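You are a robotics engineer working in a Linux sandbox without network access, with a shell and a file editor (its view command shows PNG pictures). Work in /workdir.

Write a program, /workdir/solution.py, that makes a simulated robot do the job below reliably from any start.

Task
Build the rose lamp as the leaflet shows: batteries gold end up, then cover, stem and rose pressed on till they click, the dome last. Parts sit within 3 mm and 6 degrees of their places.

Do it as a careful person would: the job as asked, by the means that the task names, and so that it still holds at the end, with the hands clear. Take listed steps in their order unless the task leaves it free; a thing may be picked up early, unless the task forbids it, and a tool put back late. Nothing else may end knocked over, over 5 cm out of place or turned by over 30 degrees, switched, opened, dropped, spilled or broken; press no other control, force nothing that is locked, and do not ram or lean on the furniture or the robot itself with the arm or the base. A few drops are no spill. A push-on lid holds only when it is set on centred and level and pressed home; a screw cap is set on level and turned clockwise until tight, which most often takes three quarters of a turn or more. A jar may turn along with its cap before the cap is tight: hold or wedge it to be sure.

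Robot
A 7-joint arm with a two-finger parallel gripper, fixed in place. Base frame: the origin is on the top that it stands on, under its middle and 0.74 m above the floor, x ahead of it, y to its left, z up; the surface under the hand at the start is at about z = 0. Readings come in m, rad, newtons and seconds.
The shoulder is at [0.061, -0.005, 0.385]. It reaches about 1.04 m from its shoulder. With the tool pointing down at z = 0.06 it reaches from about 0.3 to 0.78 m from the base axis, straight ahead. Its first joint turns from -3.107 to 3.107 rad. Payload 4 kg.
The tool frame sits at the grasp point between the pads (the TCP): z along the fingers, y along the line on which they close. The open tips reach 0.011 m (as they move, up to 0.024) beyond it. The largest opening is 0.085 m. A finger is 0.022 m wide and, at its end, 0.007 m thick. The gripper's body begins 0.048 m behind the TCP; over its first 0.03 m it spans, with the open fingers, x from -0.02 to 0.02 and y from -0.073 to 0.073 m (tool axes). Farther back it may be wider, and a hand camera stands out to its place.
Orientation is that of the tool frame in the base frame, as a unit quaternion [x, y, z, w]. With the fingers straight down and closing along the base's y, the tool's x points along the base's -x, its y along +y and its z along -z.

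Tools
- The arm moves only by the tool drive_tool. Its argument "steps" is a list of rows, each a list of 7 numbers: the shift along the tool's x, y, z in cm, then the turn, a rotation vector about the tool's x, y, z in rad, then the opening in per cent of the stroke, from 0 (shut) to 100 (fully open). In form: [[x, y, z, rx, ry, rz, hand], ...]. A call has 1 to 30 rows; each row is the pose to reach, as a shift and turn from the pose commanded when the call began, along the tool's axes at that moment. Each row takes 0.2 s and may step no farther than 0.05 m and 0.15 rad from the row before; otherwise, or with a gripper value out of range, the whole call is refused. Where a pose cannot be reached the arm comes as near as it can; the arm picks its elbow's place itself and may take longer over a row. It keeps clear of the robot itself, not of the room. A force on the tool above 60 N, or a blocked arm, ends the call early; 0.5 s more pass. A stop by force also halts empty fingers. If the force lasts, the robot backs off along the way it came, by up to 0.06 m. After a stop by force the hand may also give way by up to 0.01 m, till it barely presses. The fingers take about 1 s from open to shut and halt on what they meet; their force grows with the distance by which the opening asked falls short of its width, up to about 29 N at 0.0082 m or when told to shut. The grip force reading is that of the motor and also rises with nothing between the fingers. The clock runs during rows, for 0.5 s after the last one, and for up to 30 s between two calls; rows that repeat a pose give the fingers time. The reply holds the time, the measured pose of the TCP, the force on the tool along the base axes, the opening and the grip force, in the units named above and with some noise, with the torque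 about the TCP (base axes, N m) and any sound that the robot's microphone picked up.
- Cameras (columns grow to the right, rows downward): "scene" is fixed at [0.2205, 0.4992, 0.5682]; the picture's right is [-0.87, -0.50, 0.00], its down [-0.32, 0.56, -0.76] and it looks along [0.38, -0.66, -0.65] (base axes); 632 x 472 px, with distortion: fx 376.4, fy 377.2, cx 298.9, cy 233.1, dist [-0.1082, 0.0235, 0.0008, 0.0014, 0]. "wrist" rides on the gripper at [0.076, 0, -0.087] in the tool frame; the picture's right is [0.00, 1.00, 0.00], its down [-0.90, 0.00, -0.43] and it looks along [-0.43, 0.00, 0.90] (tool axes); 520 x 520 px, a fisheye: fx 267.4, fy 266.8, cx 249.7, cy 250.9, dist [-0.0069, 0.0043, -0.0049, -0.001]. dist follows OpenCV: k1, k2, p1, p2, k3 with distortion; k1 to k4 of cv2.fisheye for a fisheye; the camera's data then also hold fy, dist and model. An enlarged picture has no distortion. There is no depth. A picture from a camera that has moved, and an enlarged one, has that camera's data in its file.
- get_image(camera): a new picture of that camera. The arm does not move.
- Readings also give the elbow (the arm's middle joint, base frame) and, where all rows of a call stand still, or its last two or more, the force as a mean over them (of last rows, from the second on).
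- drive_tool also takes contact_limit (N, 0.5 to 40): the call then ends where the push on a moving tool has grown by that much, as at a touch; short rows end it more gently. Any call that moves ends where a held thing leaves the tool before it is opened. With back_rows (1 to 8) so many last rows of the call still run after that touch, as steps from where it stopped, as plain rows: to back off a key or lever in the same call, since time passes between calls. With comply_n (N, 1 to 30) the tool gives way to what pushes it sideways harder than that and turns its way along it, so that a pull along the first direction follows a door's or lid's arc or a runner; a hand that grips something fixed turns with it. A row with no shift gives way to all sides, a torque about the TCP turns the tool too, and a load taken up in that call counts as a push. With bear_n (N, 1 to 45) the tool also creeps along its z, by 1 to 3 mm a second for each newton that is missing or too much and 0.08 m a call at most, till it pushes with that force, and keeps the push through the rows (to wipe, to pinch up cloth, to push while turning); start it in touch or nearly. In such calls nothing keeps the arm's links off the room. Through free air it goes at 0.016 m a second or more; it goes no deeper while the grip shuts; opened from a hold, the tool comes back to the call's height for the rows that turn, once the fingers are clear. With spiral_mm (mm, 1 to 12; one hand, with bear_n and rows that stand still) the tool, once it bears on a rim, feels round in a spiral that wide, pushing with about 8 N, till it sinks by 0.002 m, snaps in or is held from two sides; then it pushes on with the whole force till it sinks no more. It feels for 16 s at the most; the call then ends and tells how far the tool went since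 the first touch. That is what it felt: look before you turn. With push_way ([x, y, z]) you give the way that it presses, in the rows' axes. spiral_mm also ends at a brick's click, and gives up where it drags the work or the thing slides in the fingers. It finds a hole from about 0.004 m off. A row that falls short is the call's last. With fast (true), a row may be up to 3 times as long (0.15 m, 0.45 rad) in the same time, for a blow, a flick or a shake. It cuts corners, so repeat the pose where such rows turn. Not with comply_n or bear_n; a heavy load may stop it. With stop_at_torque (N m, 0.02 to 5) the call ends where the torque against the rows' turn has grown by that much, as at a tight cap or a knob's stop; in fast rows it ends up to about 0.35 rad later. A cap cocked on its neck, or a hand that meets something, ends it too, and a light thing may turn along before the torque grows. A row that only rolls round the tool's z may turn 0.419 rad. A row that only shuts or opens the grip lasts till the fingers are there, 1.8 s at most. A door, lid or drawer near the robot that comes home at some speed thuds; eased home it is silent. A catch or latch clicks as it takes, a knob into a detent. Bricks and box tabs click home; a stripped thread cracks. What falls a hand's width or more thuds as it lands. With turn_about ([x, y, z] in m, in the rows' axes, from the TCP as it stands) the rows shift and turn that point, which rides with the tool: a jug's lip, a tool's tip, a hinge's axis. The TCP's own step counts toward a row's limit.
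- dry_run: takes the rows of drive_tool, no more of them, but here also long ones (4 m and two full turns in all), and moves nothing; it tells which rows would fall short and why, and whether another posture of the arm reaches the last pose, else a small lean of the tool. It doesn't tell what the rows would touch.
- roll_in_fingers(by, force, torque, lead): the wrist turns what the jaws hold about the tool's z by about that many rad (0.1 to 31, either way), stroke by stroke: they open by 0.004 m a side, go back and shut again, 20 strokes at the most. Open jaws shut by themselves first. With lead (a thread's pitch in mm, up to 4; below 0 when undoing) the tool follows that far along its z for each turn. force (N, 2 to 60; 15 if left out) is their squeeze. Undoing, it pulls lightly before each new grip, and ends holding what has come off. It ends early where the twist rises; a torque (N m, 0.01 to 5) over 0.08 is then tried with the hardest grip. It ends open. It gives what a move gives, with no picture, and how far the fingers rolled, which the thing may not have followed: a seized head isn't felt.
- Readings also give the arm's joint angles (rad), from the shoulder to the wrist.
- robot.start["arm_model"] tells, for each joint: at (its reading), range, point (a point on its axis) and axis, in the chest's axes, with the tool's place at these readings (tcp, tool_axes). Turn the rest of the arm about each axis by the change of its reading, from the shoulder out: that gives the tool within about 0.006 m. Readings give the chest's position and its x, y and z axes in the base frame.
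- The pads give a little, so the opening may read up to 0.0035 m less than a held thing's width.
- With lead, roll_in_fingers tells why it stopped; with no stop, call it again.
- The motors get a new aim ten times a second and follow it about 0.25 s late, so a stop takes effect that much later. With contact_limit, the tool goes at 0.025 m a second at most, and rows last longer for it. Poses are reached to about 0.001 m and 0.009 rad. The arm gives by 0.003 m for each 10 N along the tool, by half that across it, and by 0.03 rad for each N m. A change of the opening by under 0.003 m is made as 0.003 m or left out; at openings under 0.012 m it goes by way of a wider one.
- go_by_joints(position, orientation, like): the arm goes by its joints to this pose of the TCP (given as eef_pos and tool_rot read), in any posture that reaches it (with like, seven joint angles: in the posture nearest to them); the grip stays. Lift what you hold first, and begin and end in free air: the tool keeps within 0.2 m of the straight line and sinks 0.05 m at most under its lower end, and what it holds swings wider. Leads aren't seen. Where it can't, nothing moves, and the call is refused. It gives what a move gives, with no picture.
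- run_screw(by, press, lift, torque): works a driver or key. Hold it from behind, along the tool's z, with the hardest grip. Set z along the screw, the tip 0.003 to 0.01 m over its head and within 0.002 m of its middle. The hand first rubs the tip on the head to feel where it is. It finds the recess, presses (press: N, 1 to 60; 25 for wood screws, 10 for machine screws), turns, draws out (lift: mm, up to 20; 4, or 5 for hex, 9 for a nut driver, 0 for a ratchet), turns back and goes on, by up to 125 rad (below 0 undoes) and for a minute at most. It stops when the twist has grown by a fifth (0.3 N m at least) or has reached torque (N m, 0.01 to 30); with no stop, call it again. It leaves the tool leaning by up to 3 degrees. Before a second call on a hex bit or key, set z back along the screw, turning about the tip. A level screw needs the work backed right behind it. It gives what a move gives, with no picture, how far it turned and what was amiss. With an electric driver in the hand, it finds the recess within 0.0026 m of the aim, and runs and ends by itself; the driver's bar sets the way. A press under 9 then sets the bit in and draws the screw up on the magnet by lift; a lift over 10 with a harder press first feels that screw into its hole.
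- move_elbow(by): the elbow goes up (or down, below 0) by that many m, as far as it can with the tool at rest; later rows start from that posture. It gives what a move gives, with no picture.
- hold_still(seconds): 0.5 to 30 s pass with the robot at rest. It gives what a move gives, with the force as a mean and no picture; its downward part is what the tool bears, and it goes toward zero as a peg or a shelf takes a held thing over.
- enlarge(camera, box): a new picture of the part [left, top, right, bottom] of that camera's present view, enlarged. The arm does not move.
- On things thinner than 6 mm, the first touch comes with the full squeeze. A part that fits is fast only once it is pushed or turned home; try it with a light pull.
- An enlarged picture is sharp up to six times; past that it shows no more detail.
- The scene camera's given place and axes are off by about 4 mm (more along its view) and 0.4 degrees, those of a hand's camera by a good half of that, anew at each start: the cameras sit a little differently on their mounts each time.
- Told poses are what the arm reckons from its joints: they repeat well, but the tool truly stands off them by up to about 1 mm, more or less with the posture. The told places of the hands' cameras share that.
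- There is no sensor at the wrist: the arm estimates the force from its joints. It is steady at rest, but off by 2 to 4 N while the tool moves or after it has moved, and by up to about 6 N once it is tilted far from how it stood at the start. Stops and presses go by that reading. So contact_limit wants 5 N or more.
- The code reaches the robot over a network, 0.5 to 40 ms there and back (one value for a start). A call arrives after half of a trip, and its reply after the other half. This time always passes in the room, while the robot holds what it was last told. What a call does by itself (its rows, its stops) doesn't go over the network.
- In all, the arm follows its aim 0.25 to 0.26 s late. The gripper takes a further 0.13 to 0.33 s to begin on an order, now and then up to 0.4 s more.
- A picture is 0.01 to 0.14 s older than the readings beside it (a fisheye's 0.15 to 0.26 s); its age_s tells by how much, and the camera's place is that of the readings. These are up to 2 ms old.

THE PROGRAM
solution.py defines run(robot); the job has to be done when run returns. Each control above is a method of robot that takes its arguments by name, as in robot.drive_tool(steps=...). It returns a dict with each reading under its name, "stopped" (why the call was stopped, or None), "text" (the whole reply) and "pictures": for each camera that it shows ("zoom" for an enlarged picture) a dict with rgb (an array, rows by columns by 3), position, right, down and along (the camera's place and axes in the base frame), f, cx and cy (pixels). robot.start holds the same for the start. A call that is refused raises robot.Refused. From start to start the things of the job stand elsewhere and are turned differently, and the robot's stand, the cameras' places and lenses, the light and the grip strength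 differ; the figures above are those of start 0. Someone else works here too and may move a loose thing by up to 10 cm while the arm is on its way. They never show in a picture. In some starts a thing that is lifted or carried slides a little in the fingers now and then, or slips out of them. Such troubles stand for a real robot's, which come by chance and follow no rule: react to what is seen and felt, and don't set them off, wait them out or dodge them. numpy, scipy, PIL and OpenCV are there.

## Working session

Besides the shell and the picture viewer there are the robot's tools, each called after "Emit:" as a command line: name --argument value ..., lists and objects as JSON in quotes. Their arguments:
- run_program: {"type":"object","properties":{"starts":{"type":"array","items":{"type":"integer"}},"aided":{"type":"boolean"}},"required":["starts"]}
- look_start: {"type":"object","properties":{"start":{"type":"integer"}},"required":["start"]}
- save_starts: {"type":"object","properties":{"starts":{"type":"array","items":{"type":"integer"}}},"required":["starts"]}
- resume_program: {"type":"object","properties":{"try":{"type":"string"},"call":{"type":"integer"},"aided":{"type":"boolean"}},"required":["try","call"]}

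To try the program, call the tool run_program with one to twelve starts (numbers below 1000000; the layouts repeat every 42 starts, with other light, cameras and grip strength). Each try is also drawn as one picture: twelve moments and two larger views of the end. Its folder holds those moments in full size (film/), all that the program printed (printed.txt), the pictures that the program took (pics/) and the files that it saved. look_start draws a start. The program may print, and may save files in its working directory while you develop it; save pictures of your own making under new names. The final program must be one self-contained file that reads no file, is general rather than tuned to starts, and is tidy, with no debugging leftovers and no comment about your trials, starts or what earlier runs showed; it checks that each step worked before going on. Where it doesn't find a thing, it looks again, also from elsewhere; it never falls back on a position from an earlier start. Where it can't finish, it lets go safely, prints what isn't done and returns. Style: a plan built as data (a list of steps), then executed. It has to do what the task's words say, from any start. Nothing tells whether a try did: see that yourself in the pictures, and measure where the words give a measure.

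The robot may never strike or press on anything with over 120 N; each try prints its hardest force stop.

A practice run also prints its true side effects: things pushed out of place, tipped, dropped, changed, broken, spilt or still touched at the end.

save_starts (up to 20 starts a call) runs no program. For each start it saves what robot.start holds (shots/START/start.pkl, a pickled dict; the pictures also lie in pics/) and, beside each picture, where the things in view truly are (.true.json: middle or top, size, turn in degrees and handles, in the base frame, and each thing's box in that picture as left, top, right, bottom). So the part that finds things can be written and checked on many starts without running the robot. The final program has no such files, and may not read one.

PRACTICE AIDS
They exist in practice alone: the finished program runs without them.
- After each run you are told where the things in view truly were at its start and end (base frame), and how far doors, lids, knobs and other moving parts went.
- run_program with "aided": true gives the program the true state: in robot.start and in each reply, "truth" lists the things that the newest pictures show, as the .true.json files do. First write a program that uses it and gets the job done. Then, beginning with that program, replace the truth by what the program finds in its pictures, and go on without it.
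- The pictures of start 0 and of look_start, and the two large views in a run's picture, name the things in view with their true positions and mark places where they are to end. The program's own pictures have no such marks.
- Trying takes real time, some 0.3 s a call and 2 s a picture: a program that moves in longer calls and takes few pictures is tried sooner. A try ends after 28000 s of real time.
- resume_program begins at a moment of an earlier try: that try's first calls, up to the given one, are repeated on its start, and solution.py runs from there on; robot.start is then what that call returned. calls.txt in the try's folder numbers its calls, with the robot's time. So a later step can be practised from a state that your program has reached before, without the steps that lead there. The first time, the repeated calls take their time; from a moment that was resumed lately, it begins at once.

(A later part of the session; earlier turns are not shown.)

```bash
cd /workdir && ls && wc -l src/*.py && cat dev/t_yaw.py && ls runs | tail -40
```

```text
__pycache__
build.sh
dev
pics
runs
sheet.py
shots
solution.py
src
start0
tab.py
tmp
  164 src/a_geom.py
  226 src/b_arm.py
  150 src/c_cam.py
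  173 src/d_shape.py
  104 src/e_kit.py
  165 src/f_find.py
  162 src/g_room.py
  130 src/h_plan.py
  232 src/i_scout.py
  305 src/j_job.py
 1811 total
from rp import *
for d in sorted(glob.glob('/workdir/runs/0[12][60]*')):
    L=open(d+'/log.txt').read(); m=re.search(r' p(\d+) [^\n]*measure base True[^\n]*yaw (-?\d+)/(-?[\d.]+)',L)
    if not m: continue
    k,true=int(m[1]),float(m[3]); R=Run(d.split('/')[-1]); F=pickle.load(open(d+'/fits.pkl','rb')); f=[x for x in F if x[0]==k and x[1]==['base']][0]
    s=Scout.__new__(Scout); s.room=R.room(); b=Thing('base',Pose(f[4],f[5])); s.room.things=[b]; out=''
    for ks in ((3,2,1,0),(3,2),(1,0),(2,1),(3,),(2,),(1,),(0,)):
        s.turn_base([R.view(k-j) for j in ks]); out+=' %4.0f'%((np.degrees(b.pose.yaw)-true+180)%360-180)
    print(d[-11:],out)
012_start8
013_start0
013_start20
013_start23
013_start3
014_start0
014_start1
014_start2
014_start20
014_start23
014_start28
015_start4
015_start5
016_start10
016_start11
016_start12
016_start13
016_start14
016_start15
016_start16
016_start4
016_start5
016_start6
016_start7
016_start9
017_start6
018_start6
019_start16
020_start11
020_start16
020_start17
020_start18
020_start19
020_start21
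020_start22
020_start24
020_start25
020_start26
020_start27
020_start29
```

```bash
cd /workdir && cat src/a_geom.py src/b_arm.py src/c_cam.py
```

```text
"""Builds the rose lamp: finds the parts with the wrist camera and fits them as the leaflet shows."""
from collections import namedtuple
from functools import lru_cache
from itertools import product

import cv2
import numpy as np
from scipy.spatial.transform import Rotation

rad = np.radians
UP = np.array([0.0, 0.0, 1.0])


class Trouble(Exception):
    """A step did not work out; it may be tried again."""


# ---------------------------------------------------------------- geometry

def unit(v):
    v = np.asarray(v, float)
    return v / np.maximum(np.linalg.norm(v, axis=-1, keepdims=True), 1e-12)


def wrap(angle):
    return (angle + np.pi) % (2 * np.pi) - np.pi


def spin(vector):
    return Rotation.from_rotvec(vector).as_matrix()


def turn_of(matrix):
    return Rotation.from_matrix(matrix).as_rotvec()


def rot_y(a):
    return np.array([[np.cos(a), 0, np.sin(a)], [0, 1, 0], [-np.sin(a), 0, np.cos(a)]])


def rot_z(a):
    return np.array([[np.cos(a), -np.sin(a), 0], [np.sin(a), np.cos(a), 0], [0, 0, 1]])


def level(heading):
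    return np.array([np.cos(heading), np.sin(heading), 0.0])


def angle_between(a, b):
    return float(np.arccos(np.clip(unit(a) @ unit(b), -1, 1)))


def swing(a, b):
    """The shortest rotation that takes direction a to direction b."""
    axis = np.cross(a, b)
    if np.linalg.norm(axis) < 1e-9:
        axis = np.cross(a, [0.6, 0.8, 0.0])
    return spin(unit(axis) * angle_between(a, b))


def aim(heading, pitch=0.0, roll=0.0):
    """Tool axes. The camera faces the heading; pitch swings the fingers from straight down
    toward the heading and roll swings them to its left."""
    return rot_z(heading) @ rot_y(-pitch) @ spin([roll, 0, 0]) @ np.diag([-1.0, 1.0, -1.0])


class Pose:
    """A place p and axes R (columns)."""

    def __init__(self, p, R=None):
        self.p = np.array(p, float)
        self.R = np.eye(3) if R is None else np.array(R, float)

    def __matmul__(self, other):
        return Pose(self.at(other.p), self.R @ other.R)

    def at(self, points):
        return np.asarray(points, float) @ self.R.T + self.p

    def inv(self):
        return Pose(-self.R.T @ self.p, self.R.T)

    def moved(self, shift):
        return Pose(self.p + shift, self.R)

    def raised(self, height):
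        return self.moved(height * UP)

    @property
    def axis(self):
        return self.R[:, 2]

    @property
    def yaw(self):
        return float(np.arctan2(self.R[1, 0], self.R[0, 0]))


ORIGIN = Pose([0, 0, 0])


def line(a, b, stride=0.03, twist=0.12):
    """Evenly spaced poses from a (left out) to b."""
    turn = turn_of(a.R.T @ b.R)
    n = int(max(1, np.ceil(np.linalg.norm(b.p - a.p) / stride), np.ceil(np.linalg.norm(turn) / twist)))
    return [Pose(a.p + (b.p - a.p) * k / n, a.R @ spin(turn * k / n)) for k in range(1, n + 1)]


def spread(spots, apart):
    """Those of the spots that lie this far from all that were taken before them."""
    taken = []
    for spot in spots:
        if all(np.linalg.norm((spot - other)[:2]) > apart for other in taken):
            taken.append(spot)
    return taken


def solid(pose, low, high, rounded=False):
    """A block, or a cylinder along z, from low to high in the axes of a pose.
    It is kept as slabs: rows of a normal, the offset of the middle and half the thickness."""
    half = np.abs(np.subtract(high, low)) / 2
    normals, halves = np.eye(3), half
    if rounded:
        normals = np.array([level(t) for t in np.arange(6) * np.pi / 6] + [UP])
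        halves = [half[0]] * 6 + [half[2]]
    normals = normals @ pose.R.T
    return np.column_stack([normals, normals @ pose.at(np.add(low, high) / 2), halves])


def skin(front, back, step, rounded=False):
    """Points on a tapering block, or a cone, between two rectangles (x from, x to, y from, y to, z)."""
    front, back = np.array(front, float), np.array(back, float)
    points = []
    for x0, x1, y0, y1, z in np.linspace(front, back, 1 + int(np.ceil(abs(front[4] - back[4]) / step))):
        u, v = (a.ravel() for a in np.meshgrid(*[np.linspace(-1, 1, 1 + int(np.ceil(abs(size) / step)))
                                                 for size in (x1 - x0, y1 - y0)]))
        out = np.maximum(np.abs(u), np.abs(v))
        if rounded:
            u, v = np.array([u, v]) * out / np.maximum(np.hypot(u, v), 1e-9)
        layer = np.column_stack([x0 + (x1 - x0) * (u + 1) / 2, y0 + (y1 - y0) * (v + 1) / 2, np.full(len(u), z)])
        points.append(layer[out == 1] if points else layer)
    return np.vstack(points)


class Solids:
    """Several solids, to keep away from or to be hidden by."""

    def __init__(self, solids):
        slabs = np.array([np.resize(s, (7, 5)) for s in solids], np.float32)
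        self.normals, self.offsets, self.halves = slabs[..., :3], slabs[..., 3:4], slabs[..., 4:]

    def gap(self, points):
        """How far each point is from the nearest solid, at the least."""
        outside = self.normals @ points.T.astype(np.float32)
        outside -= self.offsets
        np.abs(outside, out=outside)
        outside -= self.halves
        return outside.max(axis=1).min(axis=0)

    def hide(self, eye, points, margin=0.0008):
        """Which points lie in or behind a solid as seen from the eye."""
        start, way = self.normals @ eye[:, None] - self.offsets, self.normals @ (points - eye).T + 1e-12
        a, b = (-self.halves - margin - start) / way, (self.halves + margin - start) / way
        enter, leave = np.minimum(a, b).max(axis=1), np.maximum(a, b).min(axis=1)
        return np.any((enter < leave) & (enter < 1) & (enter > 0), axis=0)


# ---------------------------------------------------------------- the arm

STROKE = 0.085
PAD = 0.011  # half the width of a finger
CAMERA = Pose([0.076, 0, -0.087], rot_y(-np.arcsin(0.43)) @ rot_z(np.pi / 2))


def tip_reach(opening):
    """How far the fingertips reach beyond the TCP; they swing forward as they shut."""
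    return np.sqrt(0.0575 ** 2 - (opening / 2 - 0.0057) ** 2) - 0.0333


def hand_blocks(opening):
    """What the camera sees of the fingers and the palm, as blocks in the tool's axes."""
    y, z = opening / 2, tip_reach(opening)
    links = ((PAD, 0.007, 0.0, 0.038), (0.009, 0.014, 0.006, 0.04), (0.015, 0.031, 0.036, 0.06))
    blocks = [((-x, side * y, z - far), (x, side * (y + thick), z - near))
              for side in (-1, 1) for x, thick, near, far in links]
    return blocks + [((-0.02, -0.073, -0.095), (0.02, 0.073, -0.048))]


@lru_cache(maxsize=None)
def hand_points(opening):
    """Points on the hand, its camera and the wrist, and the room that each of them needs (drawn in mm)."""
    y, z = 500 * opening, 1000 * tip_reach(opening)
    wide = 63 + 0.25 * y
    finger = [(skin((-11, 11, y, y + 7, z), (-11, 11, y, y + 7, z - 38), 5), 0),
              (skin((-7.5, 7.5, y + 7, y + 13, z - 6.5), (-13.5, 13.5, y + 7, y + 32, z - 45), 6), 0),
              (skin((-14, 14, y, y + 32, z - 45), (-20, 20, 0, wide, -70), 9), 1),
              (skin((-20, 20, 0, wide, -70), (-20, 20, 0, wide - 8, -88), 10), 1)]
    parts = finger + [(points * [1, -1, 1], room) for points, room in finger] + [
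        (skin((-12, 12, -20, 20, -48), (-38, 38, -40, 40, -100), 9, True), 1),
        (skin((-38, 38, -38, 38, -100), (-38, 38, -38, 38, -200), 14, True), 3),
        (skin((-42, 42, -42, 42, -200), (-50, 50, -50, 50, -360), 22, True), 8),
        (skin((-55, -30, -18, 18, -84), (-55, -30, -18, 18, -121), 10), 1),
        (skin((72, 90, -15, 15, -83), (58, 98, -15, 15, -100), 9), 2),
        (skin((50, 98, -15, 15, -105), (33, 85, -15, 15, -125), 12), 2),
        (skin((33, 79, -46, 46, -132), (33, 79, -46, 46, -173), 14), 3)]
    return (np.vstack([points for points, _ in parts]) / 1000,
            np.concatenate([np.full(len(points), room / 1000) for points, room in parts]))


class Chain:
    """Closed-form kinematics of the arm with its elbow straight up."""

    def __init__(self, start):
        model = start["arm_model"]
        points = np.array(model["point"])
        self.shoulder = np.array(start["chest position"]) + [points[0][0], points[0][1], 0.0]
        self.upper = np.linalg.norm(points[3] - points[1])
        self.fore = np.linalg.norm(points[5] - points[3])
        self.hand = np.linalg.norm(np.array(model["tcp"]) - points[5])
        self.low, self.high = np.array(model["range"]).T

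    def pose(self, q):
        R = rot_z(q[0]) @ rot_y(q[1])
        p = self.shoulder + self.upper * R[:, 2]
        R = R @ rot_z(-q[2]) @ rot_y(q[3])
        p = p + self.fore * R[:, 2]
        R = R @ rot_z(-q[4]) @ rot_y(q[5]) @ rot_z(np.pi - q[6])
        return Pose(p + self.hand * R[:, 2], R)

    def joints(self, pose):
        """Joint angles for a tool pose, or None beyond the reach."""
        w = pose.p - self.hand * pose.axis - self.shoulder
        far = np.linalg.norm(w)
        bend = (far ** 2 - self.upper ** 2 - self.fore ** 2) / (2 * self.upper * self.fore)
        if abs(bend) >= 1:
            return None
        q1, q4 = np.arctan2(w[1], w[0]), np.arccos(bend)
        q2 = np.arccos(w[2] / far) - np.arctan2(self.fore * np.sin(q4), self.upper + self.fore * bend)
        M = (rot_z(q1) @ rot_y(q2 + q4)).T @ pose.R
        return np.array([q1, q2, 0.0, q4, -np.arctan2(M[1, 2], M[0, 2]), np.arccos(np.clip(M[2, 2], -1, 1)),
                         wrap(np.pi - np.arctan2(M[2, 1], -M[2, 0]))])

    def stretch(self, pose):
        """The share of the arm's length that a pose takes."""
        return np.linalg.norm(pose.p - self.hand * pose.axis - self.shoulder) / (self.upper + self.fore)

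    def ease(self, pose):
        """How far (rad) a pose is from the ends of the joints and from singular postures."""
        q = self.joints(pose)
        if q is None:
            return -1.0
        wrist = pose.p - self.hand * pose.axis - self.shoulder
        return min(np.min(q - self.low), np.min(self.high - q), q[3] - 0.25, q[5] - 0.15, 2.2 - abs(q[4]),
                   1.9 - abs(q[0]), 5 * (np.hypot(*wrist[:2]) - 0.2))

    def elbow(self, q):
        return self.shoulder + self.upper * (rot_z(q[0]) @ rot_y(q[1]))[:, 2]

    def forearm(self, pose):
        """Points from the elbow to the wrist."""
        return np.linspace(self.elbow(self.joints(pose)), pose.p - self.hand * pose.axis, 9)

    def stray(self, q):
        """How far the elbow is from its highest place."""
        upright = self.joints(self.pose(q))
        return 0.0 if upright is None else np.linalg.norm(self.elbow(q) - self.elbow(upright))

    def nearest(self, q, pose):
        """The joint angles in which the arm, moving them as little as it can, gets from q to a pose nearby."""
        def towards(other):
            return np.concatenate([other.p - now.p, turn_of(other.R @ now.R.T)])

        now = self.pose(q)
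        slope = np.column_stack([towards(self.pose(q + 1e-5 * e)) / 1e-5 for e in np.eye(7)])
        return q + np.linalg.pinv(slope, 0.01) @ towards(pose)

    def inward(self, point):
        """The heading from a point to the arm's base."""
        return float(np.arctan2(self.shoulder[1] - point[1], self.shoulder[0] - point[0]))

    def arc(self, a, b, qa=None):
        """Poses from a to b along which the joints turn evenly and the height changes evenly."""
        qa, qb = self.joints(a) if qa is None else qa, self.joints(b)
        if qa is None or qb is None:
            return None
        n = 1 + int(np.abs(qb - qa).max() / 0.25)
        while True:
            shares = np.linspace(0, 1, n + 1)
            path = [self.pose(qa + s * (qb - qa)) for s in shares]
            path = [pose.raised(a.p[2] + s * (b.p[2] - a.p[2]) - pose.p[2]) for s, pose in zip(shares, path)]
            longest = max(max(np.linalg.norm(u.p - v.p) / 0.035, np.linalg.norm(turn_of(u.R.T @ v.R)) / 0.13)
                          for u, v in zip(path, path[1:]))
            if longest <= 1:
                return path[1:]
            n = int(n * longest) + 1


class Arm:
    """Moves the tool through poses and keeps the newest readings."""

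    def __init__(self, robot):
        self.robot = robot
        self.chain = Chain(robot.start)
        self.now = robot.start
        self.asked = STROKE
        self.clicked = False

    @property
    def pose(self):
        return Pose(self.now["eef_pos"], Rotation.from_quat(self.now["tool_rot"]).as_matrix())

    @property
    def q(self):
        return np.array(self.now["joint angles"])

    @property
    def opening(self):
        return self.now["opening"]

    def take(self, reply):
        """Keeps the readings of a move. Tells why it was stopped, if it was."""
        self.now = reply
        self.clicked |= any(sound in str(reply.get("heard")) for sound in ("snap", "click"))
        if "left the tool" in (reply["stopped"] or ""):
            raise Trouble("the part slipped out of the fingers")
        return reply["stopped"]

    def drive(self, poses, **options):
        """One call through the poses."""
        back = self.pose.inv()
        hand = float(np.clip(100 * self.asked / STROKE, 0, 100))
        steps = [[*map(float, 100 * step.p), *map(float, turn_of(step.R)), hand] for step in (back @ p for p in poses)]
        return self.take(self.robot.drive_tool(steps=steps, **options))

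    def follow(self, path):
        """Drives through the poses, in as few calls as the rows' limits allow."""
        while path:
            here = self.pose
            path = line(here, path[0], 0.048, 0.145) + path[1:]
            n = 1
            while n < min(30, len(path)) and np.linalg.norm(turn_of(here.R.T @ path[n].R)) < 2.9:
                n += 1
            if self.drive(path[:n]):
                raise Trouble("the arm was stopped: %s" % self.now["stopped"])
            path = path[n:]

    def sweep(self, path, leeway):
        """Follows a path that turns the tool in free air only. The elbow strays as the tool turns, and is
        brought back up before it has strayed farther than the leeway."""
        q, done = self.q, 0
        for k, (pose, after) in enumerate(zip(path, path[1:]), 1):
            q = self.chain.nearest(self.chain.nearest(q, pose), after)
            if self.chain.stray(q) > leeway and not np.allclose(pose.R, after.R, atol=1e-3):
                self.follow(path[done:k])
                self.raise_elbow()
                q, done = self.q, k
        self.follow(path[done:])

    def go(self, pose, stride=0.03):
        self.follow(line(self.pose, pose, stride) + [pose])

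    def settle(self, pose):
        """Goes to a pose nearby as exactly as the arm can."""
        self.go(pose, 0.01)
        for _ in range(3):
            if np.linalg.norm(self.pose.p - pose.p) > 0.0003:
                self.follow([pose] * 2)

    def bear(self, force, **options):
        """Pushes straight down with this force for a while."""
        way = [float(x) for x in -self.pose.R[2]]
        return self.drive([self.pose] * 10, bear_n=force, push_way=way, **options)

    def feel(self, pose, limit, stride):
        """Creeps toward a pose till the push on the tool has grown by the limit. Tells whether it did."""
        path = line(self.pose, pose, stride) + [pose]
        return any(self.drive(path[k:k + 30], contact_limit=limit) for k in range(0, len(path), 30))

    def raise_elbow(self):
        """Brings the elbow back up. The tool swings by a few millimetres meanwhile."""
        if self.chain.stray(self.q) > 0.08:
            self.take(self.robot.move_elbow(by=0.3))
        upright = self.chain.joints(self.pose)
        if upright is not None and self.chain.stray(self.q) > 0.012:
            self.take(self.robot.go_by_joints(position=self.now["eef_pos"], orientation=self.now["tool_rot"],
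                                              like=[float(x) for x in upright]))

    def grip(self, opening):
        self.asked = min(opening, STROKE)
        self.drive([self.pose] * 2)
        return self.opening


# ---------------------------------------------------------------- pictures

def soft(x, width):
    return np.clip(0.5 + x / (2 * width), 0, 1)


def sample(image, pixels):
    pixels = pixels.astype(np.float32)
    return cv2.remap(image, pixels[..., 0], pixels[..., 1], cv2.INTER_LINEAR, borderMode=cv2.BORDER_REPLICATE)


def hues(rgb):
    """For each pixel: log(red / green), log(blue / green) and the brightness, 1 for the lit table."""
    rgb = cv2.GaussianBlur(np.asarray(rgb, np.float32), (0, 0), 0.8) + 4
    light = rgb.max(axis=2) / max(np.percentile(rgb[::4, ::4, 0], 90), 130)
    return np.log(rgb[..., 0] / rgb[..., 1]), np.log(rgb[..., 2] / rgb[..., 1]), light


def tint_of(rgb):
    """A camera's colour cast, judged by the wooden table."""
    a, b, light = hues(rgb)
    tint = (0.0, 0.0)
    for _ in range(5):
        red, blue = a - 0.12 - tint[0], b + 0.25 - tint[1]
        wood = (np.abs(red) < 0.14) & (np.abs(red - blue) < 0.15) & (light > 0.7)
        if wood.sum() > 200:
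            tint = (np.median(a[wood]) - 0.12, np.median(b[wood]) + 0.25)
    return tint


# How much a pixel looks like a colour, from its hues.
COLOURS = {
    "green": lambda a, b, v: soft(np.minimum(-a, 0.02 - b) - 0.07, 0.05) * soft(-a - b - 0.14, 0.06),
    "red": lambda a, b, v: soft(a - 0.75, 0.15) * soft(a - b - 0.6, 0.15) * soft(b + 0.45, 0.15),
    "gold": lambda a, b, v: (soft(-b - 0.5 * a - 0.36, 0.07) * soft(a + 0.03, 0.05) * soft(-b - 1.6 * a, 0.1)
                             * soft(v - 0.3, 0.1)),
    "navy": lambda a, b, v: (soft(0.43 + 1.2 * np.maximum(b - 0.03, 0) - v, 0.07) * soft(b + 0.16, 0.06) * soft(0.2 - a, 0.05)
                             * soft(a + 1.5 * b + 0.15, 0.1)),
    "brown": lambda a, b, v: soft(a - 0.24, 0.06) * soft(0.75 - a, 0.1) * soft(b + 0.55, 0.1) * soft(0.85 - v, 0.1),
    "grey": lambda a, b, v: soft(0.13 - np.abs(a), 0.05) * soft(0.17 - np.abs(b), 0.05) * soft(0.7 - v, 0.1),
    "hole": lambda a, b, v: soft(0.24 - v, 0.08),
    "board": lambda a, b, v: soft(b - a - 0.01, 0.025) * soft(0.1 - np.abs(b), 0.03) * soft(v - 0.35, 0.08),
    "paper": lambda a, b, v: soft(b + 0.16, 0.04) * soft(a - b - 0.02, 0.03) * soft(v - 0.55, 0.1),
    "table": lambda a, b, v: soft(a - b - 0.26, 0.04) * soft(b + 0.42, 0.05) * soft(0.24 - a, 0.04) * soft(v - 0.35, 0.1),
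}


class View:
    """One picture with its camera. For the wrist camera, mount holds the correction of its told place
    (first three numbers) and axes (last three), and opening tells where the fingers hide things."""

    def __init__(self, data, tint=None, mount=None, opening=None):
        self.rgb = np.asarray(data["rgb"])
        self.tint = tint or tint_of(self.rgb)
        u, _, v = np.linalg.svd(np.column_stack([data["right"], data["down"], data["along"]]))
        self.told = Pose(data["position"], u @ v)
        self.mount = mount
        tool = self.told @ CAMERA.inv()
        self.hand = [] if opening is None else [solid(tool, *corners) for corners in hand_blocks(opening)]
        self.f = np.array([data["f"], data.get("fy", data["f"])])
        self.centre = np.array([data["cx"], data["cy"]])
        self.model = data.get("model")
        self.dist = np.array(data["dist"], float) if self.model else None
        self.size = np.array(self.rgb.shape[1::-1])
        self.maps = {}

    @property
    def pose(self):
        return self.told if self.mount is None else self.told @ Pose(self.mount[:3], spin(self.mount[3:]))

    def pixels(self, points, pose=None):
        pose = pose or self.pose
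        v = (np.asarray(points, float) - pose.p) @ pose.R
        if self.model == "fisheye":
            r = np.maximum(np.linalg.norm(v[..., :2], axis=-1, keepdims=True), 1e-12)
            t = np.minimum(np.arctan2(r, v[..., 2:]), 1.45)
            xy = v[..., :2] / r * t * (1 + sum(k * t ** (2 * i + 2) for i, k in enumerate(self.dist)))
        else:
            xy = v[..., :2] / np.maximum(v[..., 2:], 1e-4)
            if self.model:
                square = np.minimum(np.sum(xy ** 2, axis=-1, keepdims=True), 3.0)
                xy = xy * (1 + self.dist[0] * square + self.dist[1] * square ** 2)
        return xy * self.f + self.centre

    def rays(self, pixels):
        xy = (np.asarray(pixels, float) - self.centre) / self.f
        if self.model == "fisheye":
            r = t = np.maximum(np.linalg.norm(xy, axis=-1, keepdims=True), 1e-12)
            for _ in range(5):
                t = r / (1 + sum(k * t ** (2 * i + 2) for i, k in enumerate(self.dist)))
            v = np.concatenate([xy / r * np.sin(t), np.cos(t)], -1)
        else:
            v = unit(np.concatenate([xy, np.ones_like(xy[..., :1])], -1))
        return v @ self.pose.R.T

    def ground(self, pixels, height):
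        """Where the rays through these pixels meet a level plane."""
        rays, eye = self.rays(pixels), self.pose.p
        return eye + rays * (height - eye[2]) / np.minimum(rays[..., 2:], -1e-3)

    def shows(self, pixels, margin=0):
        return np.all((pixels >= margin) & (pixels <= self.size - 1 - margin), axis=-1)

    def colour(self, name):
        """How much each pixel looks like a colour, from 0 to 1."""
        if name not in self.maps:
            a, b, light = hues(self.rgb)
            self.maps[name] = COLOURS[name](a - self.tint[0], b - self.tint[1], light).astype(np.float32)
        return self.maps[name]

    def clear(self):
        """The pixels that show the room, not the hand or the rim of the lens."""
        if "clear" not in self.maps:
            grid = np.stack(np.meshgrid(*[np.arange(1.5, n, 4) for n in self.size]), -1)
            rays, eye = self.rays(grid).reshape(-1, 3), self.told.p
            clear = rays @ self.told.axis > np.cos(rad(61))
            if self.hand:
                clear &= ~Solids(self.hand).hide(eye, eye + rays, 0.002)
            self.maps["clear"] = cv2.resize(clear.reshape(grid.shape[:2]).astype(np.uint8), self.rgb.shape[1::-1]) > 0
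        return self.maps["clear"]


class Eye:
    """The wrist camera. Its pictures lag, so the arm rests a moment before each."""

    def __init__(self, arm):
        self.arm = arm
        self.mount = np.zeros(6)
        self.lens = View(arm.robot.start["pictures"]["wrist"])

    def view(self, data):
        return View(data, self.lens.tint, self.mount, self.arm.opening)

    def whole(self):
        self.arm.follow([self.arm.pose])
        return self.view(self.arm.robot.get_image(camera="wrist")["pictures"]["wrist"])

    def scene(self):
        return View(self.arm.robot.get_image(camera="scene")["pictures"]["scene"])

    def zoom(self, point, radius):
        """An enlarged picture of the ball of this radius round a point."""
        self.arm.follow([self.arm.pose])
        camera = self.arm.pose @ CAMERA
        half = np.clip(self.lens.f[0] * radius / np.linalg.norm(point - camera.p), 40, 170)
        middle = np.clip(self.lens.pixels(point, camera), half, self.lens.size - 1 - half)
        box = [int(round(x)) for x in (*(middle - half), *(middle + half))]
        return self.view(self.arm.robot.enlarge(camera="wrist", box=box)["pictures"]["zoom"])
```

```bash
cd /workdir && cat src/d_shape.py src/e_kit.py
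```

```text
# ---------------------------------------------------------------- shapes and their outlines

def ring(radius, z, at=(0.0, 0.0)):
    t = np.linspace(0, 2 * np.pi, 48, endpoint=False)
    return np.column_stack([at[0] + radius * np.cos(t), at[1] + radius * np.sin(t), np.full(len(t), z)])


def barrel(colour, *profile):
    """A convex solid of revolution from its (radius, height) corners, in mm."""
    return colour, np.vstack([ring(r, z) for r, z in profile]) / 1000, 0


def disc(colour, radius, z, facing=1, at=(0.0, 0.0)):
    """A round mark that is seen from above (facing 1) or from below (-1), in mm."""
    return colour, ring(radius, z, at) / 1000, facing


def block(colour, low, high, facing=0):
    return colour, np.array(list(product(*zip(low, high)))) / 1000, facing


def sheet(colour, outline):
    """A flat figure in the y-z plane, from one half of its outline, in mm."""
    yz = np.vstack([outline, np.array(outline)[::-1] * [-1, 1]])
    return colour, np.column_stack([np.zeros(len(yz)), yz]) / 1000, None


class Shape:
    """A thing drawn as coloured patches (colour, points, facing), stacked along its z axis.
    A patch is the hull of its points; one with facing None is a flat polygon."""

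    def __init__(self, *patches):
        self.colours = np.array([patch[0] for patch in patches] + [""])
        self.vague = np.array([patch[0] not in COLOURS for patch in patches] + [False])
        self.facing = [patch[2] for patch in patches]
        self.points = np.vstack([patch[1] for patch in patches])
        self.first = np.cumsum([0] + [len(patch[1]) for patch in patches])
        self.height = np.array([patch[1][:, 2].mean() for patch in patches])

    def draw(self, pixels, eye_height, size):
        """From its points' pixels: a picture of patch numbers (-1 outside) and each patch's border."""
        pixels = np.clip(pixels, -3000, 3000)
        labels = np.full(size[::-1], -1, np.int16)
        borders = []
        for k in np.argsort(-np.abs(self.height - eye_height), kind="stable"):
            if self.facing[k] and self.facing[k] * (eye_height - self.height[k]) <= 0:
                continue
            index = np.arange(self.first[k], self.first[k + 1])
            if self.facing[k] is not None:
                index = index[cv2.convexHull(pixels[index].astype(np.float32), returnPoints=False)[:, 0]]
            cv2.fillPoly(labels, [np.round(pixels[index] * 16).astype(np.int32)], int(k), shift=4)
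            borders.append((k, index))
        return labels, borders

    def stamp(self, view, pose, floor=0.0):
        """The part of a picture round the thing, as slices, and the patch numbers there."""
        points = pose.at(self.points)
        points[:, 2] = np.maximum(points[:, 2], floor)
        pixels, eye = view.pixels(points), view.pose.p
        margin = 2 + 0.005 * view.f[0] / np.linalg.norm(pose.p - eye)
        low = np.clip(pixels.min(axis=0) - margin, 0, view.size - 1).astype(int)
        high = np.clip(pixels.max(axis=0) + margin + 1, low + 1, view.size).astype(int)
        labels, _ = self.draw(pixels - low, (eye - pose.p) @ pose.axis, tuple(high - low))
        return (slice(low[1], high[1]), slice(low[0], high[0])), labels

    def outline(self, view, pose, blockers=(), spacing=5.0):
        """Points on the visible borders between colours: their places on the thing, their outward
        normals in the picture and the colours inside and outside."""
        pixels, eye = np.clip(view.pixels(pose.at(self.points)), -3000, 3000), view.pose.p
        labels, borders = self.draw(pixels, (eye - pose.p) @ pose.axis, tuple(view.size))
        rank = np.full(len(self.colours), -1)
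        rank[[k for k, _ in borders]] = np.arange(len(borders))
        rows = []
        for k, i in borders:
            j = np.roll(i, -1)
            edge = pixels[j] - pixels[i]
            length = np.linalg.norm(edge, axis=1)
            ends = np.cumsum(length)
            marks = np.arange(spacing / 2, ends[-1], spacing)
            side = np.searchsorted(ends, marks)
            rest = ((ends[side] - marks) / length[side])[:, None]
            sense = np.sign(np.sum(pixels[i, 0] * pixels[j, 1] - pixels[j, 0] * pixels[i, 1]))
            rows.append(np.column_stack([self.points[i[side]] * rest + self.points[j[side]] * (1 - rest),
                                         sense * unit(edge[side][:, ::-1] * [1, -1]), np.full(len(side), k)]))
        rows = np.vstack(rows)
        at = view.pixels(pose.at(rows[:, :3]))
        keep = view.shows(at, 6)
        if view.hand or blockers:
            keep &= ~Solids([*view.hand, *blockers]).hide(eye, pose.at(rows[:, :3]))
        local, normal, patch, at = rows[keep, :3], rows[keep, 3:5], rows[keep, 5].astype(int), at[keep]
        inner, outer = (labels[tuple(np.round(at + s * normal).astype(int).T[::-1])] for s in (-2, 2))
        keep = (inner == patch) & (self.colours[outer] != self.colours[patch]) & (rank[outer] < rank[patch])
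        return local[keep], normal[keep], self.colours[patch[keep]], self.colours[outer[keep]]


def find_edges(view, at, normal, inside, outside, reach):
    """Searches along each normal for the border. Gives its offset in pixels and its strength."""
    width = 2 if reach <= 4 else 4
    steps = np.arange(-reach - width - 1, reach + width + 2, dtype=np.float32)
    tangent = normal[:, ::-1] * [1, -1]
    lines = at[:, None] + steps[None, :, None] * normal[:, None]

    def jump(profile):
        total = np.cumsum(profile, axis=1)
        n = len(steps) - 2 * width
        before = total[:, width - 1:width - 1 + n] - total[:, :n] + profile[:, :n]
        return (total[:, 2 * width:] - total[:, width:width + n] - before) / width

    rgb = sum(sample(view.rgb, lines + s * tangent[:, None]).astype(np.float32) for s in (-1.5, 0, 1.5)) / 3
    contrast = np.linalg.norm(jump(rgb), axis=2)
    fits = np.zeros(lines.shape[:2], np.float32)
    for names, sign in ((inside, -1), (outside, 1)):
        for name in set(names) & set(COLOURS):
            fits[names == name] += sign * sample(view.colour(name), lines[names == name])
    offsets = steps[width:-width]
    score = (np.clip(jump(fits), -0.1, 1) + 0.15) * np.sqrt(contrast) * np.exp(-0.4 * (offsets / (reach + 1)) ** 2)
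    rows = np.arange(len(at))
    best = 1 + np.argmax(score[:, 1:-1], axis=1)
    for _ in range(2):
        near = np.clip(best[:, None] + [-1, 0, 1], 1, len(offsets) - 2)
        best = near[rows, np.argmax(contrast[rows[:, None], near], axis=1)]
    left, peak, right = (contrast[rows, best + s] for s in (-1, 0, 1))
    shift = np.clip(0.5 * (left - right) / np.minimum(left - 2 * peak + right, -1e-3), -1, 1)
    strength = soft(peak - 14, 8) * (peak >= np.maximum(left, right)) * soft(score[rows, best] - 1.2, 1.0)
    return offsets[best] + shift, strength


def fit_outline(shape, pose, views, leeway, frame=None, reach=0.006, blockers=(), mount=None):
    """Moves a shape till its outline lies on the edges in the pictures.

    leeway tells how far the given pose may be off: shifts along and turns about the axes of the
    frame. With mount, the wrist camera's correction is fitted too, in place.
    Gives the pose and the share of the outline that lies on an edge."""
    frame = frame or Pose(pose.p)
    scale = np.array([*leeway, *([0.003] * 3 + [0.005] * 3 if mount is not None else [])], float)
    x = np.zeros(len(scale))
    if mount is not None:
        x[6:] = mount / scale[6:]

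    def place(x):
        step = x * scale
        if mount is not None:
            mount[:] = step[6:]
        return frame @ Pose(step[:3], spin(step[3:6])) @ frame.inv() @ pose

    def misses(x):
        now = place(x)
        return np.concatenate([np.sum((view.pixels(now.at(local)) - goal) * normal, axis=1)
                               for view, local, normal, goal in edges])

    for span in [reach / 2 ** k for k in range(6) if reach / 2 ** k > 0.0006] + [0.0005]:
        now, edges, strength, spread = place(x), [], [], []
        for view in views:
            local, normal, inside, outside = shape.outline(view, now, blockers)
            if len(local):
                per_metre = view.f[0] / np.linalg.norm(now.at(local.mean(axis=0)) - view.pose.p)
                pixels = int(np.clip(round(span * per_metre), 3, 60))
                at = view.pixels(now.at(local))
                offset, found = find_edges(view, at, normal, inside, outside, pixels)
                edges.append((view, local, normal, at + normal * offset[:, None]))
                strength += list(found)
                spread += [max(0.7, pixels / 5)] * len(found)
        if len(strength) < 12:
            return now, 0.0
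        strength, spread = np.array(strength), np.array(spread)
        for widen in (3.0, 1.5, 1.0, 1.0):
            miss = misses(x) / spread
            slope = np.column_stack([(misses(x + 1e-3 * e) / spread - miss) / 1e-3 for e in np.eye(len(x))])
            weight = 0.25 * strength / (1 + (miss / widen) ** 2) ** 1.5
            x = x - np.linalg.solve(slope.T @ (slope * weight[:, None]) + np.eye(len(x)), slope.T @ (weight * miss) + x)
    return place(x), float(np.mean((strength > 0.3) & (np.abs(misses(x)) < 1.5)))


# ---------------------------------------------------------------- the kit (shapes in mm, from each part's foot)

FELT, DECK, BOARD_TOP = 0.034, 0.040, 0.018
BOARD = np.array([0.1, 0.145, 0.0])  # half its size
BOARD_SHAPE = Shape(*[(colour, skin((-0.1, 0.1, -0.145, 0.145, z), (-0.1, 0.1, -0.145, 0.145, BOARD_TOP), 0.025), 0)
                      for colour, z in (("plywood", 0.0), ("board", BOARD_TOP))])
WELLS = [0.0175 * level(rad(t)) for t in (90, 210, 330)]
SLOTS = [np.array([x, 0.0, 0.0]) for x in (-0.038, 0.038)]

# colours: those that it is found by; the first of them lies round the height `middle`
# bulk:    blocks (half x, half y, from z, to z) and cylinders (radius, from z, to z) that enclose it
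# rests:   each way that it can rest: the tilt, the height of its foot and the turn about its own axis
# sockets: the depth of the holes that take it, by the height of their rims
Kind = namedtuple("Kind", "count shape colours middle bulk rests sockets grips")
Rest = namedtuple("Rest", "tilt foot turn", defaults=[0])

# The pads close on a `width` and should touch between the heights `span`. Their tips stay within the
# heights `window` and, coming from the side, pass the axis by `depth` at most. `turn` (degrees about
# the axis) is the closing line's; None closes on the two ends.
Grip = namedtuple("Grip", "width span window depth turn", defaults=[0])

KIT = {
    "base": Kind(
        1, Shape(barrel("brown", (62, 0), (63, 3), (63, 10), (58, 25.5)), barrel("brown", (47.5, 25.5), (47.5, 34)),
                 disc("green", 47.5, 34), barrel("hole", (26.2, 34), (26.2, 40)), disc("grey", 26.2, 40),
                 *[disc("hole", 7.4, 40.01, 1, 1000 * well[:2]) for well in WELLS],
                 *[block("hole", (1000 * x - 1.6, -5, 34.01), (1000 * x + 1.6, 5, 34.01), 1) for x, _, _ in SLOTS]),
        ("green", "brown"), 34, [(63, 0, 27), (47.5, 27, 34), (26.2, 34, 40)], [Rest(0, 0)], {}, []),
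    "dome": Kind(
        1, Shape(barrel("brass", (52, 0), (52, 4)), disc("glass", 49.5, 4), barrel("gold", (5.9, 121), (4.5, 130)),
                 barrel("gold", (8, 130), (10, 132), (10, 141), (8, 143))),
        ("gold",), 134, [(52, 0, 100), (42, 100, 115), (25, 115, 121), (10, 121, 143)], [Rest(0, 0)], {},
        [Grip(20, (131, 142), (125, 200), 20)]),
    "cover": Kind(
        1, Shape(barrel("green", (29.3, 0), (29.3, 26.8), (27.7, 30.6), (24.8, 34), (14, 36.3)), disc("gold", 5.4, 36.4)),
        ("green", "gold"), 18, [(30, 0, 37)], [Rest(0, 0), Rest(90, 30), Rest(180, 37)], {},
        [Grip(60, (8, 28), (10, 30), 20)]),
    "rose": Kind(
        1, Shape(barrel("green", (9, 0), (9, 11)), disc("hole", 2.7, -0.01, -1),
                 barrel("red", (9, 11), (14.5, 13.5), (19.5, 19.5), (21.8, 30), (11, 37), (3, 38))),
        ("red", "green"), 26, [(9, 0, 11), (21.5, 11, 40)],
        [Rest(0, 0), Rest(59, 7.7), Rest(83, 17.5), Rest(128, 35), Rest(180, 40)], {},
        [Grip(43, (22, 34), (17, 38), 18)]),
    "leaf": Kind(
        2, Shape(sheet("green", [(7.2, 22.8), (10.3, 26.6), (14.2, 31.8), (17.3, 37.8), (19.4, 44.3), (20.1, 50.8),
                                 (19.5, 57.8), (17.7, 64.6), (13.6, 72), (6.8, 67.1), (2.4, 61.3), (0, 57.1)]),
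                 block("green", (-2, -7, 12), (2, 7, 26)), block("green", (-1.3, -4.6, 0), (1.3, 4.6, 12))),
        ("green",), 43, [(2, 7, 0, 26), (3, 20, 26, 62), (3, 17, 62, 72)],
        [Rest(90, 2), Rest(72, 4.6, 90)], {BOARD_TOP: 12, FELT: 12},
        [Grip(2, (52, 62), (52, 200), 20, 90), Grip(40, (44, 56), (25, 200), 1.7)]),
    "battery": Kind(
        3, Shape(barrel("navy", (6.5, 0), (7, 0.6), (7, 33)), barrel("gold", (7, 33), (7, 48.6)),
                 disc("shine", 6.95, 48.6), barrel("steel", (2.6, 49), (2.6, 50.4))),
        ("gold", "navy"), 41, [(7, 0, 50.5)], [Rest(0, 0), Rest(90, 7), Rest(180, 50.5)], {BOARD_TOP: 14, DECK: 34},
        [Grip(14, (37, 49), (37, 200), 5.5), Grip(14, (12, 44), (12, 48), 5.5), Grip(50.5, None, None, 5.5, None)]),
    "stem": Kind(
        1, Shape(barrel("steel", (2.3, 0), (2.9, 0.8), (2.9, 11)), barrel("green", (6, 11), (6, 31), (5.5, 33)),
                 barrel("white", (2.5, 33), (2.5, 42.6), (1.5, 43.8))),
        ("green",), 22, [(3, 0, 11), (6, 11, 33), (2.5, 33, 44)], [Rest(90, 6)], {BOARD_TOP: 11},
        [Grip(12, (16, 32), (17, 200), 4.5), Grip(12, (14, 32), (13.5, 200), 4.5), Grip(12, (14, 32), (13.5, 200), 2.5),
         Grip(44, None, None, 4.5, None)]),
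}


class Thing:
    """A part of the kit, its pose and the height of what it rests on."""

    def __init__(self, name, pose, floor=0.0):
        self.name, self.kind, self.pose, self.floor = name, KIT[name], pose, floor
        self.seat = None  # its pose on the base, once it is fitted
        self.views = []  # the close pictures that its pose was measured in
        self.misses = 0  # how often it was reached for in vain

    @property
    def middle(self):
        return self.pose.at([0, 0, self.kind.middle / 1000])

    @property
    def length(self):
        return self.kind.bulk[-1][-1] / 1000

    @property
    def centre(self):
        return self.pose.at([0, 0, self.length / 2])

    @property
    def radius(self):
        """That of a ball round its centre that holds it."""
        return np.hypot(self.length / 2, max(max(block[:-2]) for block in self.kind.bulk) / 1000)

    def blocks(self):
        for *half, low, high in self.kind.bulk:
            yield (np.array([-half[0], -half[-1], low]) / 1000, np.array([half[0], half[-1], high]) / 1000,
                   len(half) == 1)

    def solids(self):
        return [solid(self.pose, *block) for block in self.blocks()]

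    def points(self):
        """Points on its bulk, in its own axes."""
        return np.vstack([skin((-x, x, -y, y, low[2]), (-x, x, -y, y, z), 0.012, rounded)
                          for low, (x, y, z), rounded in self.blocks()])
```

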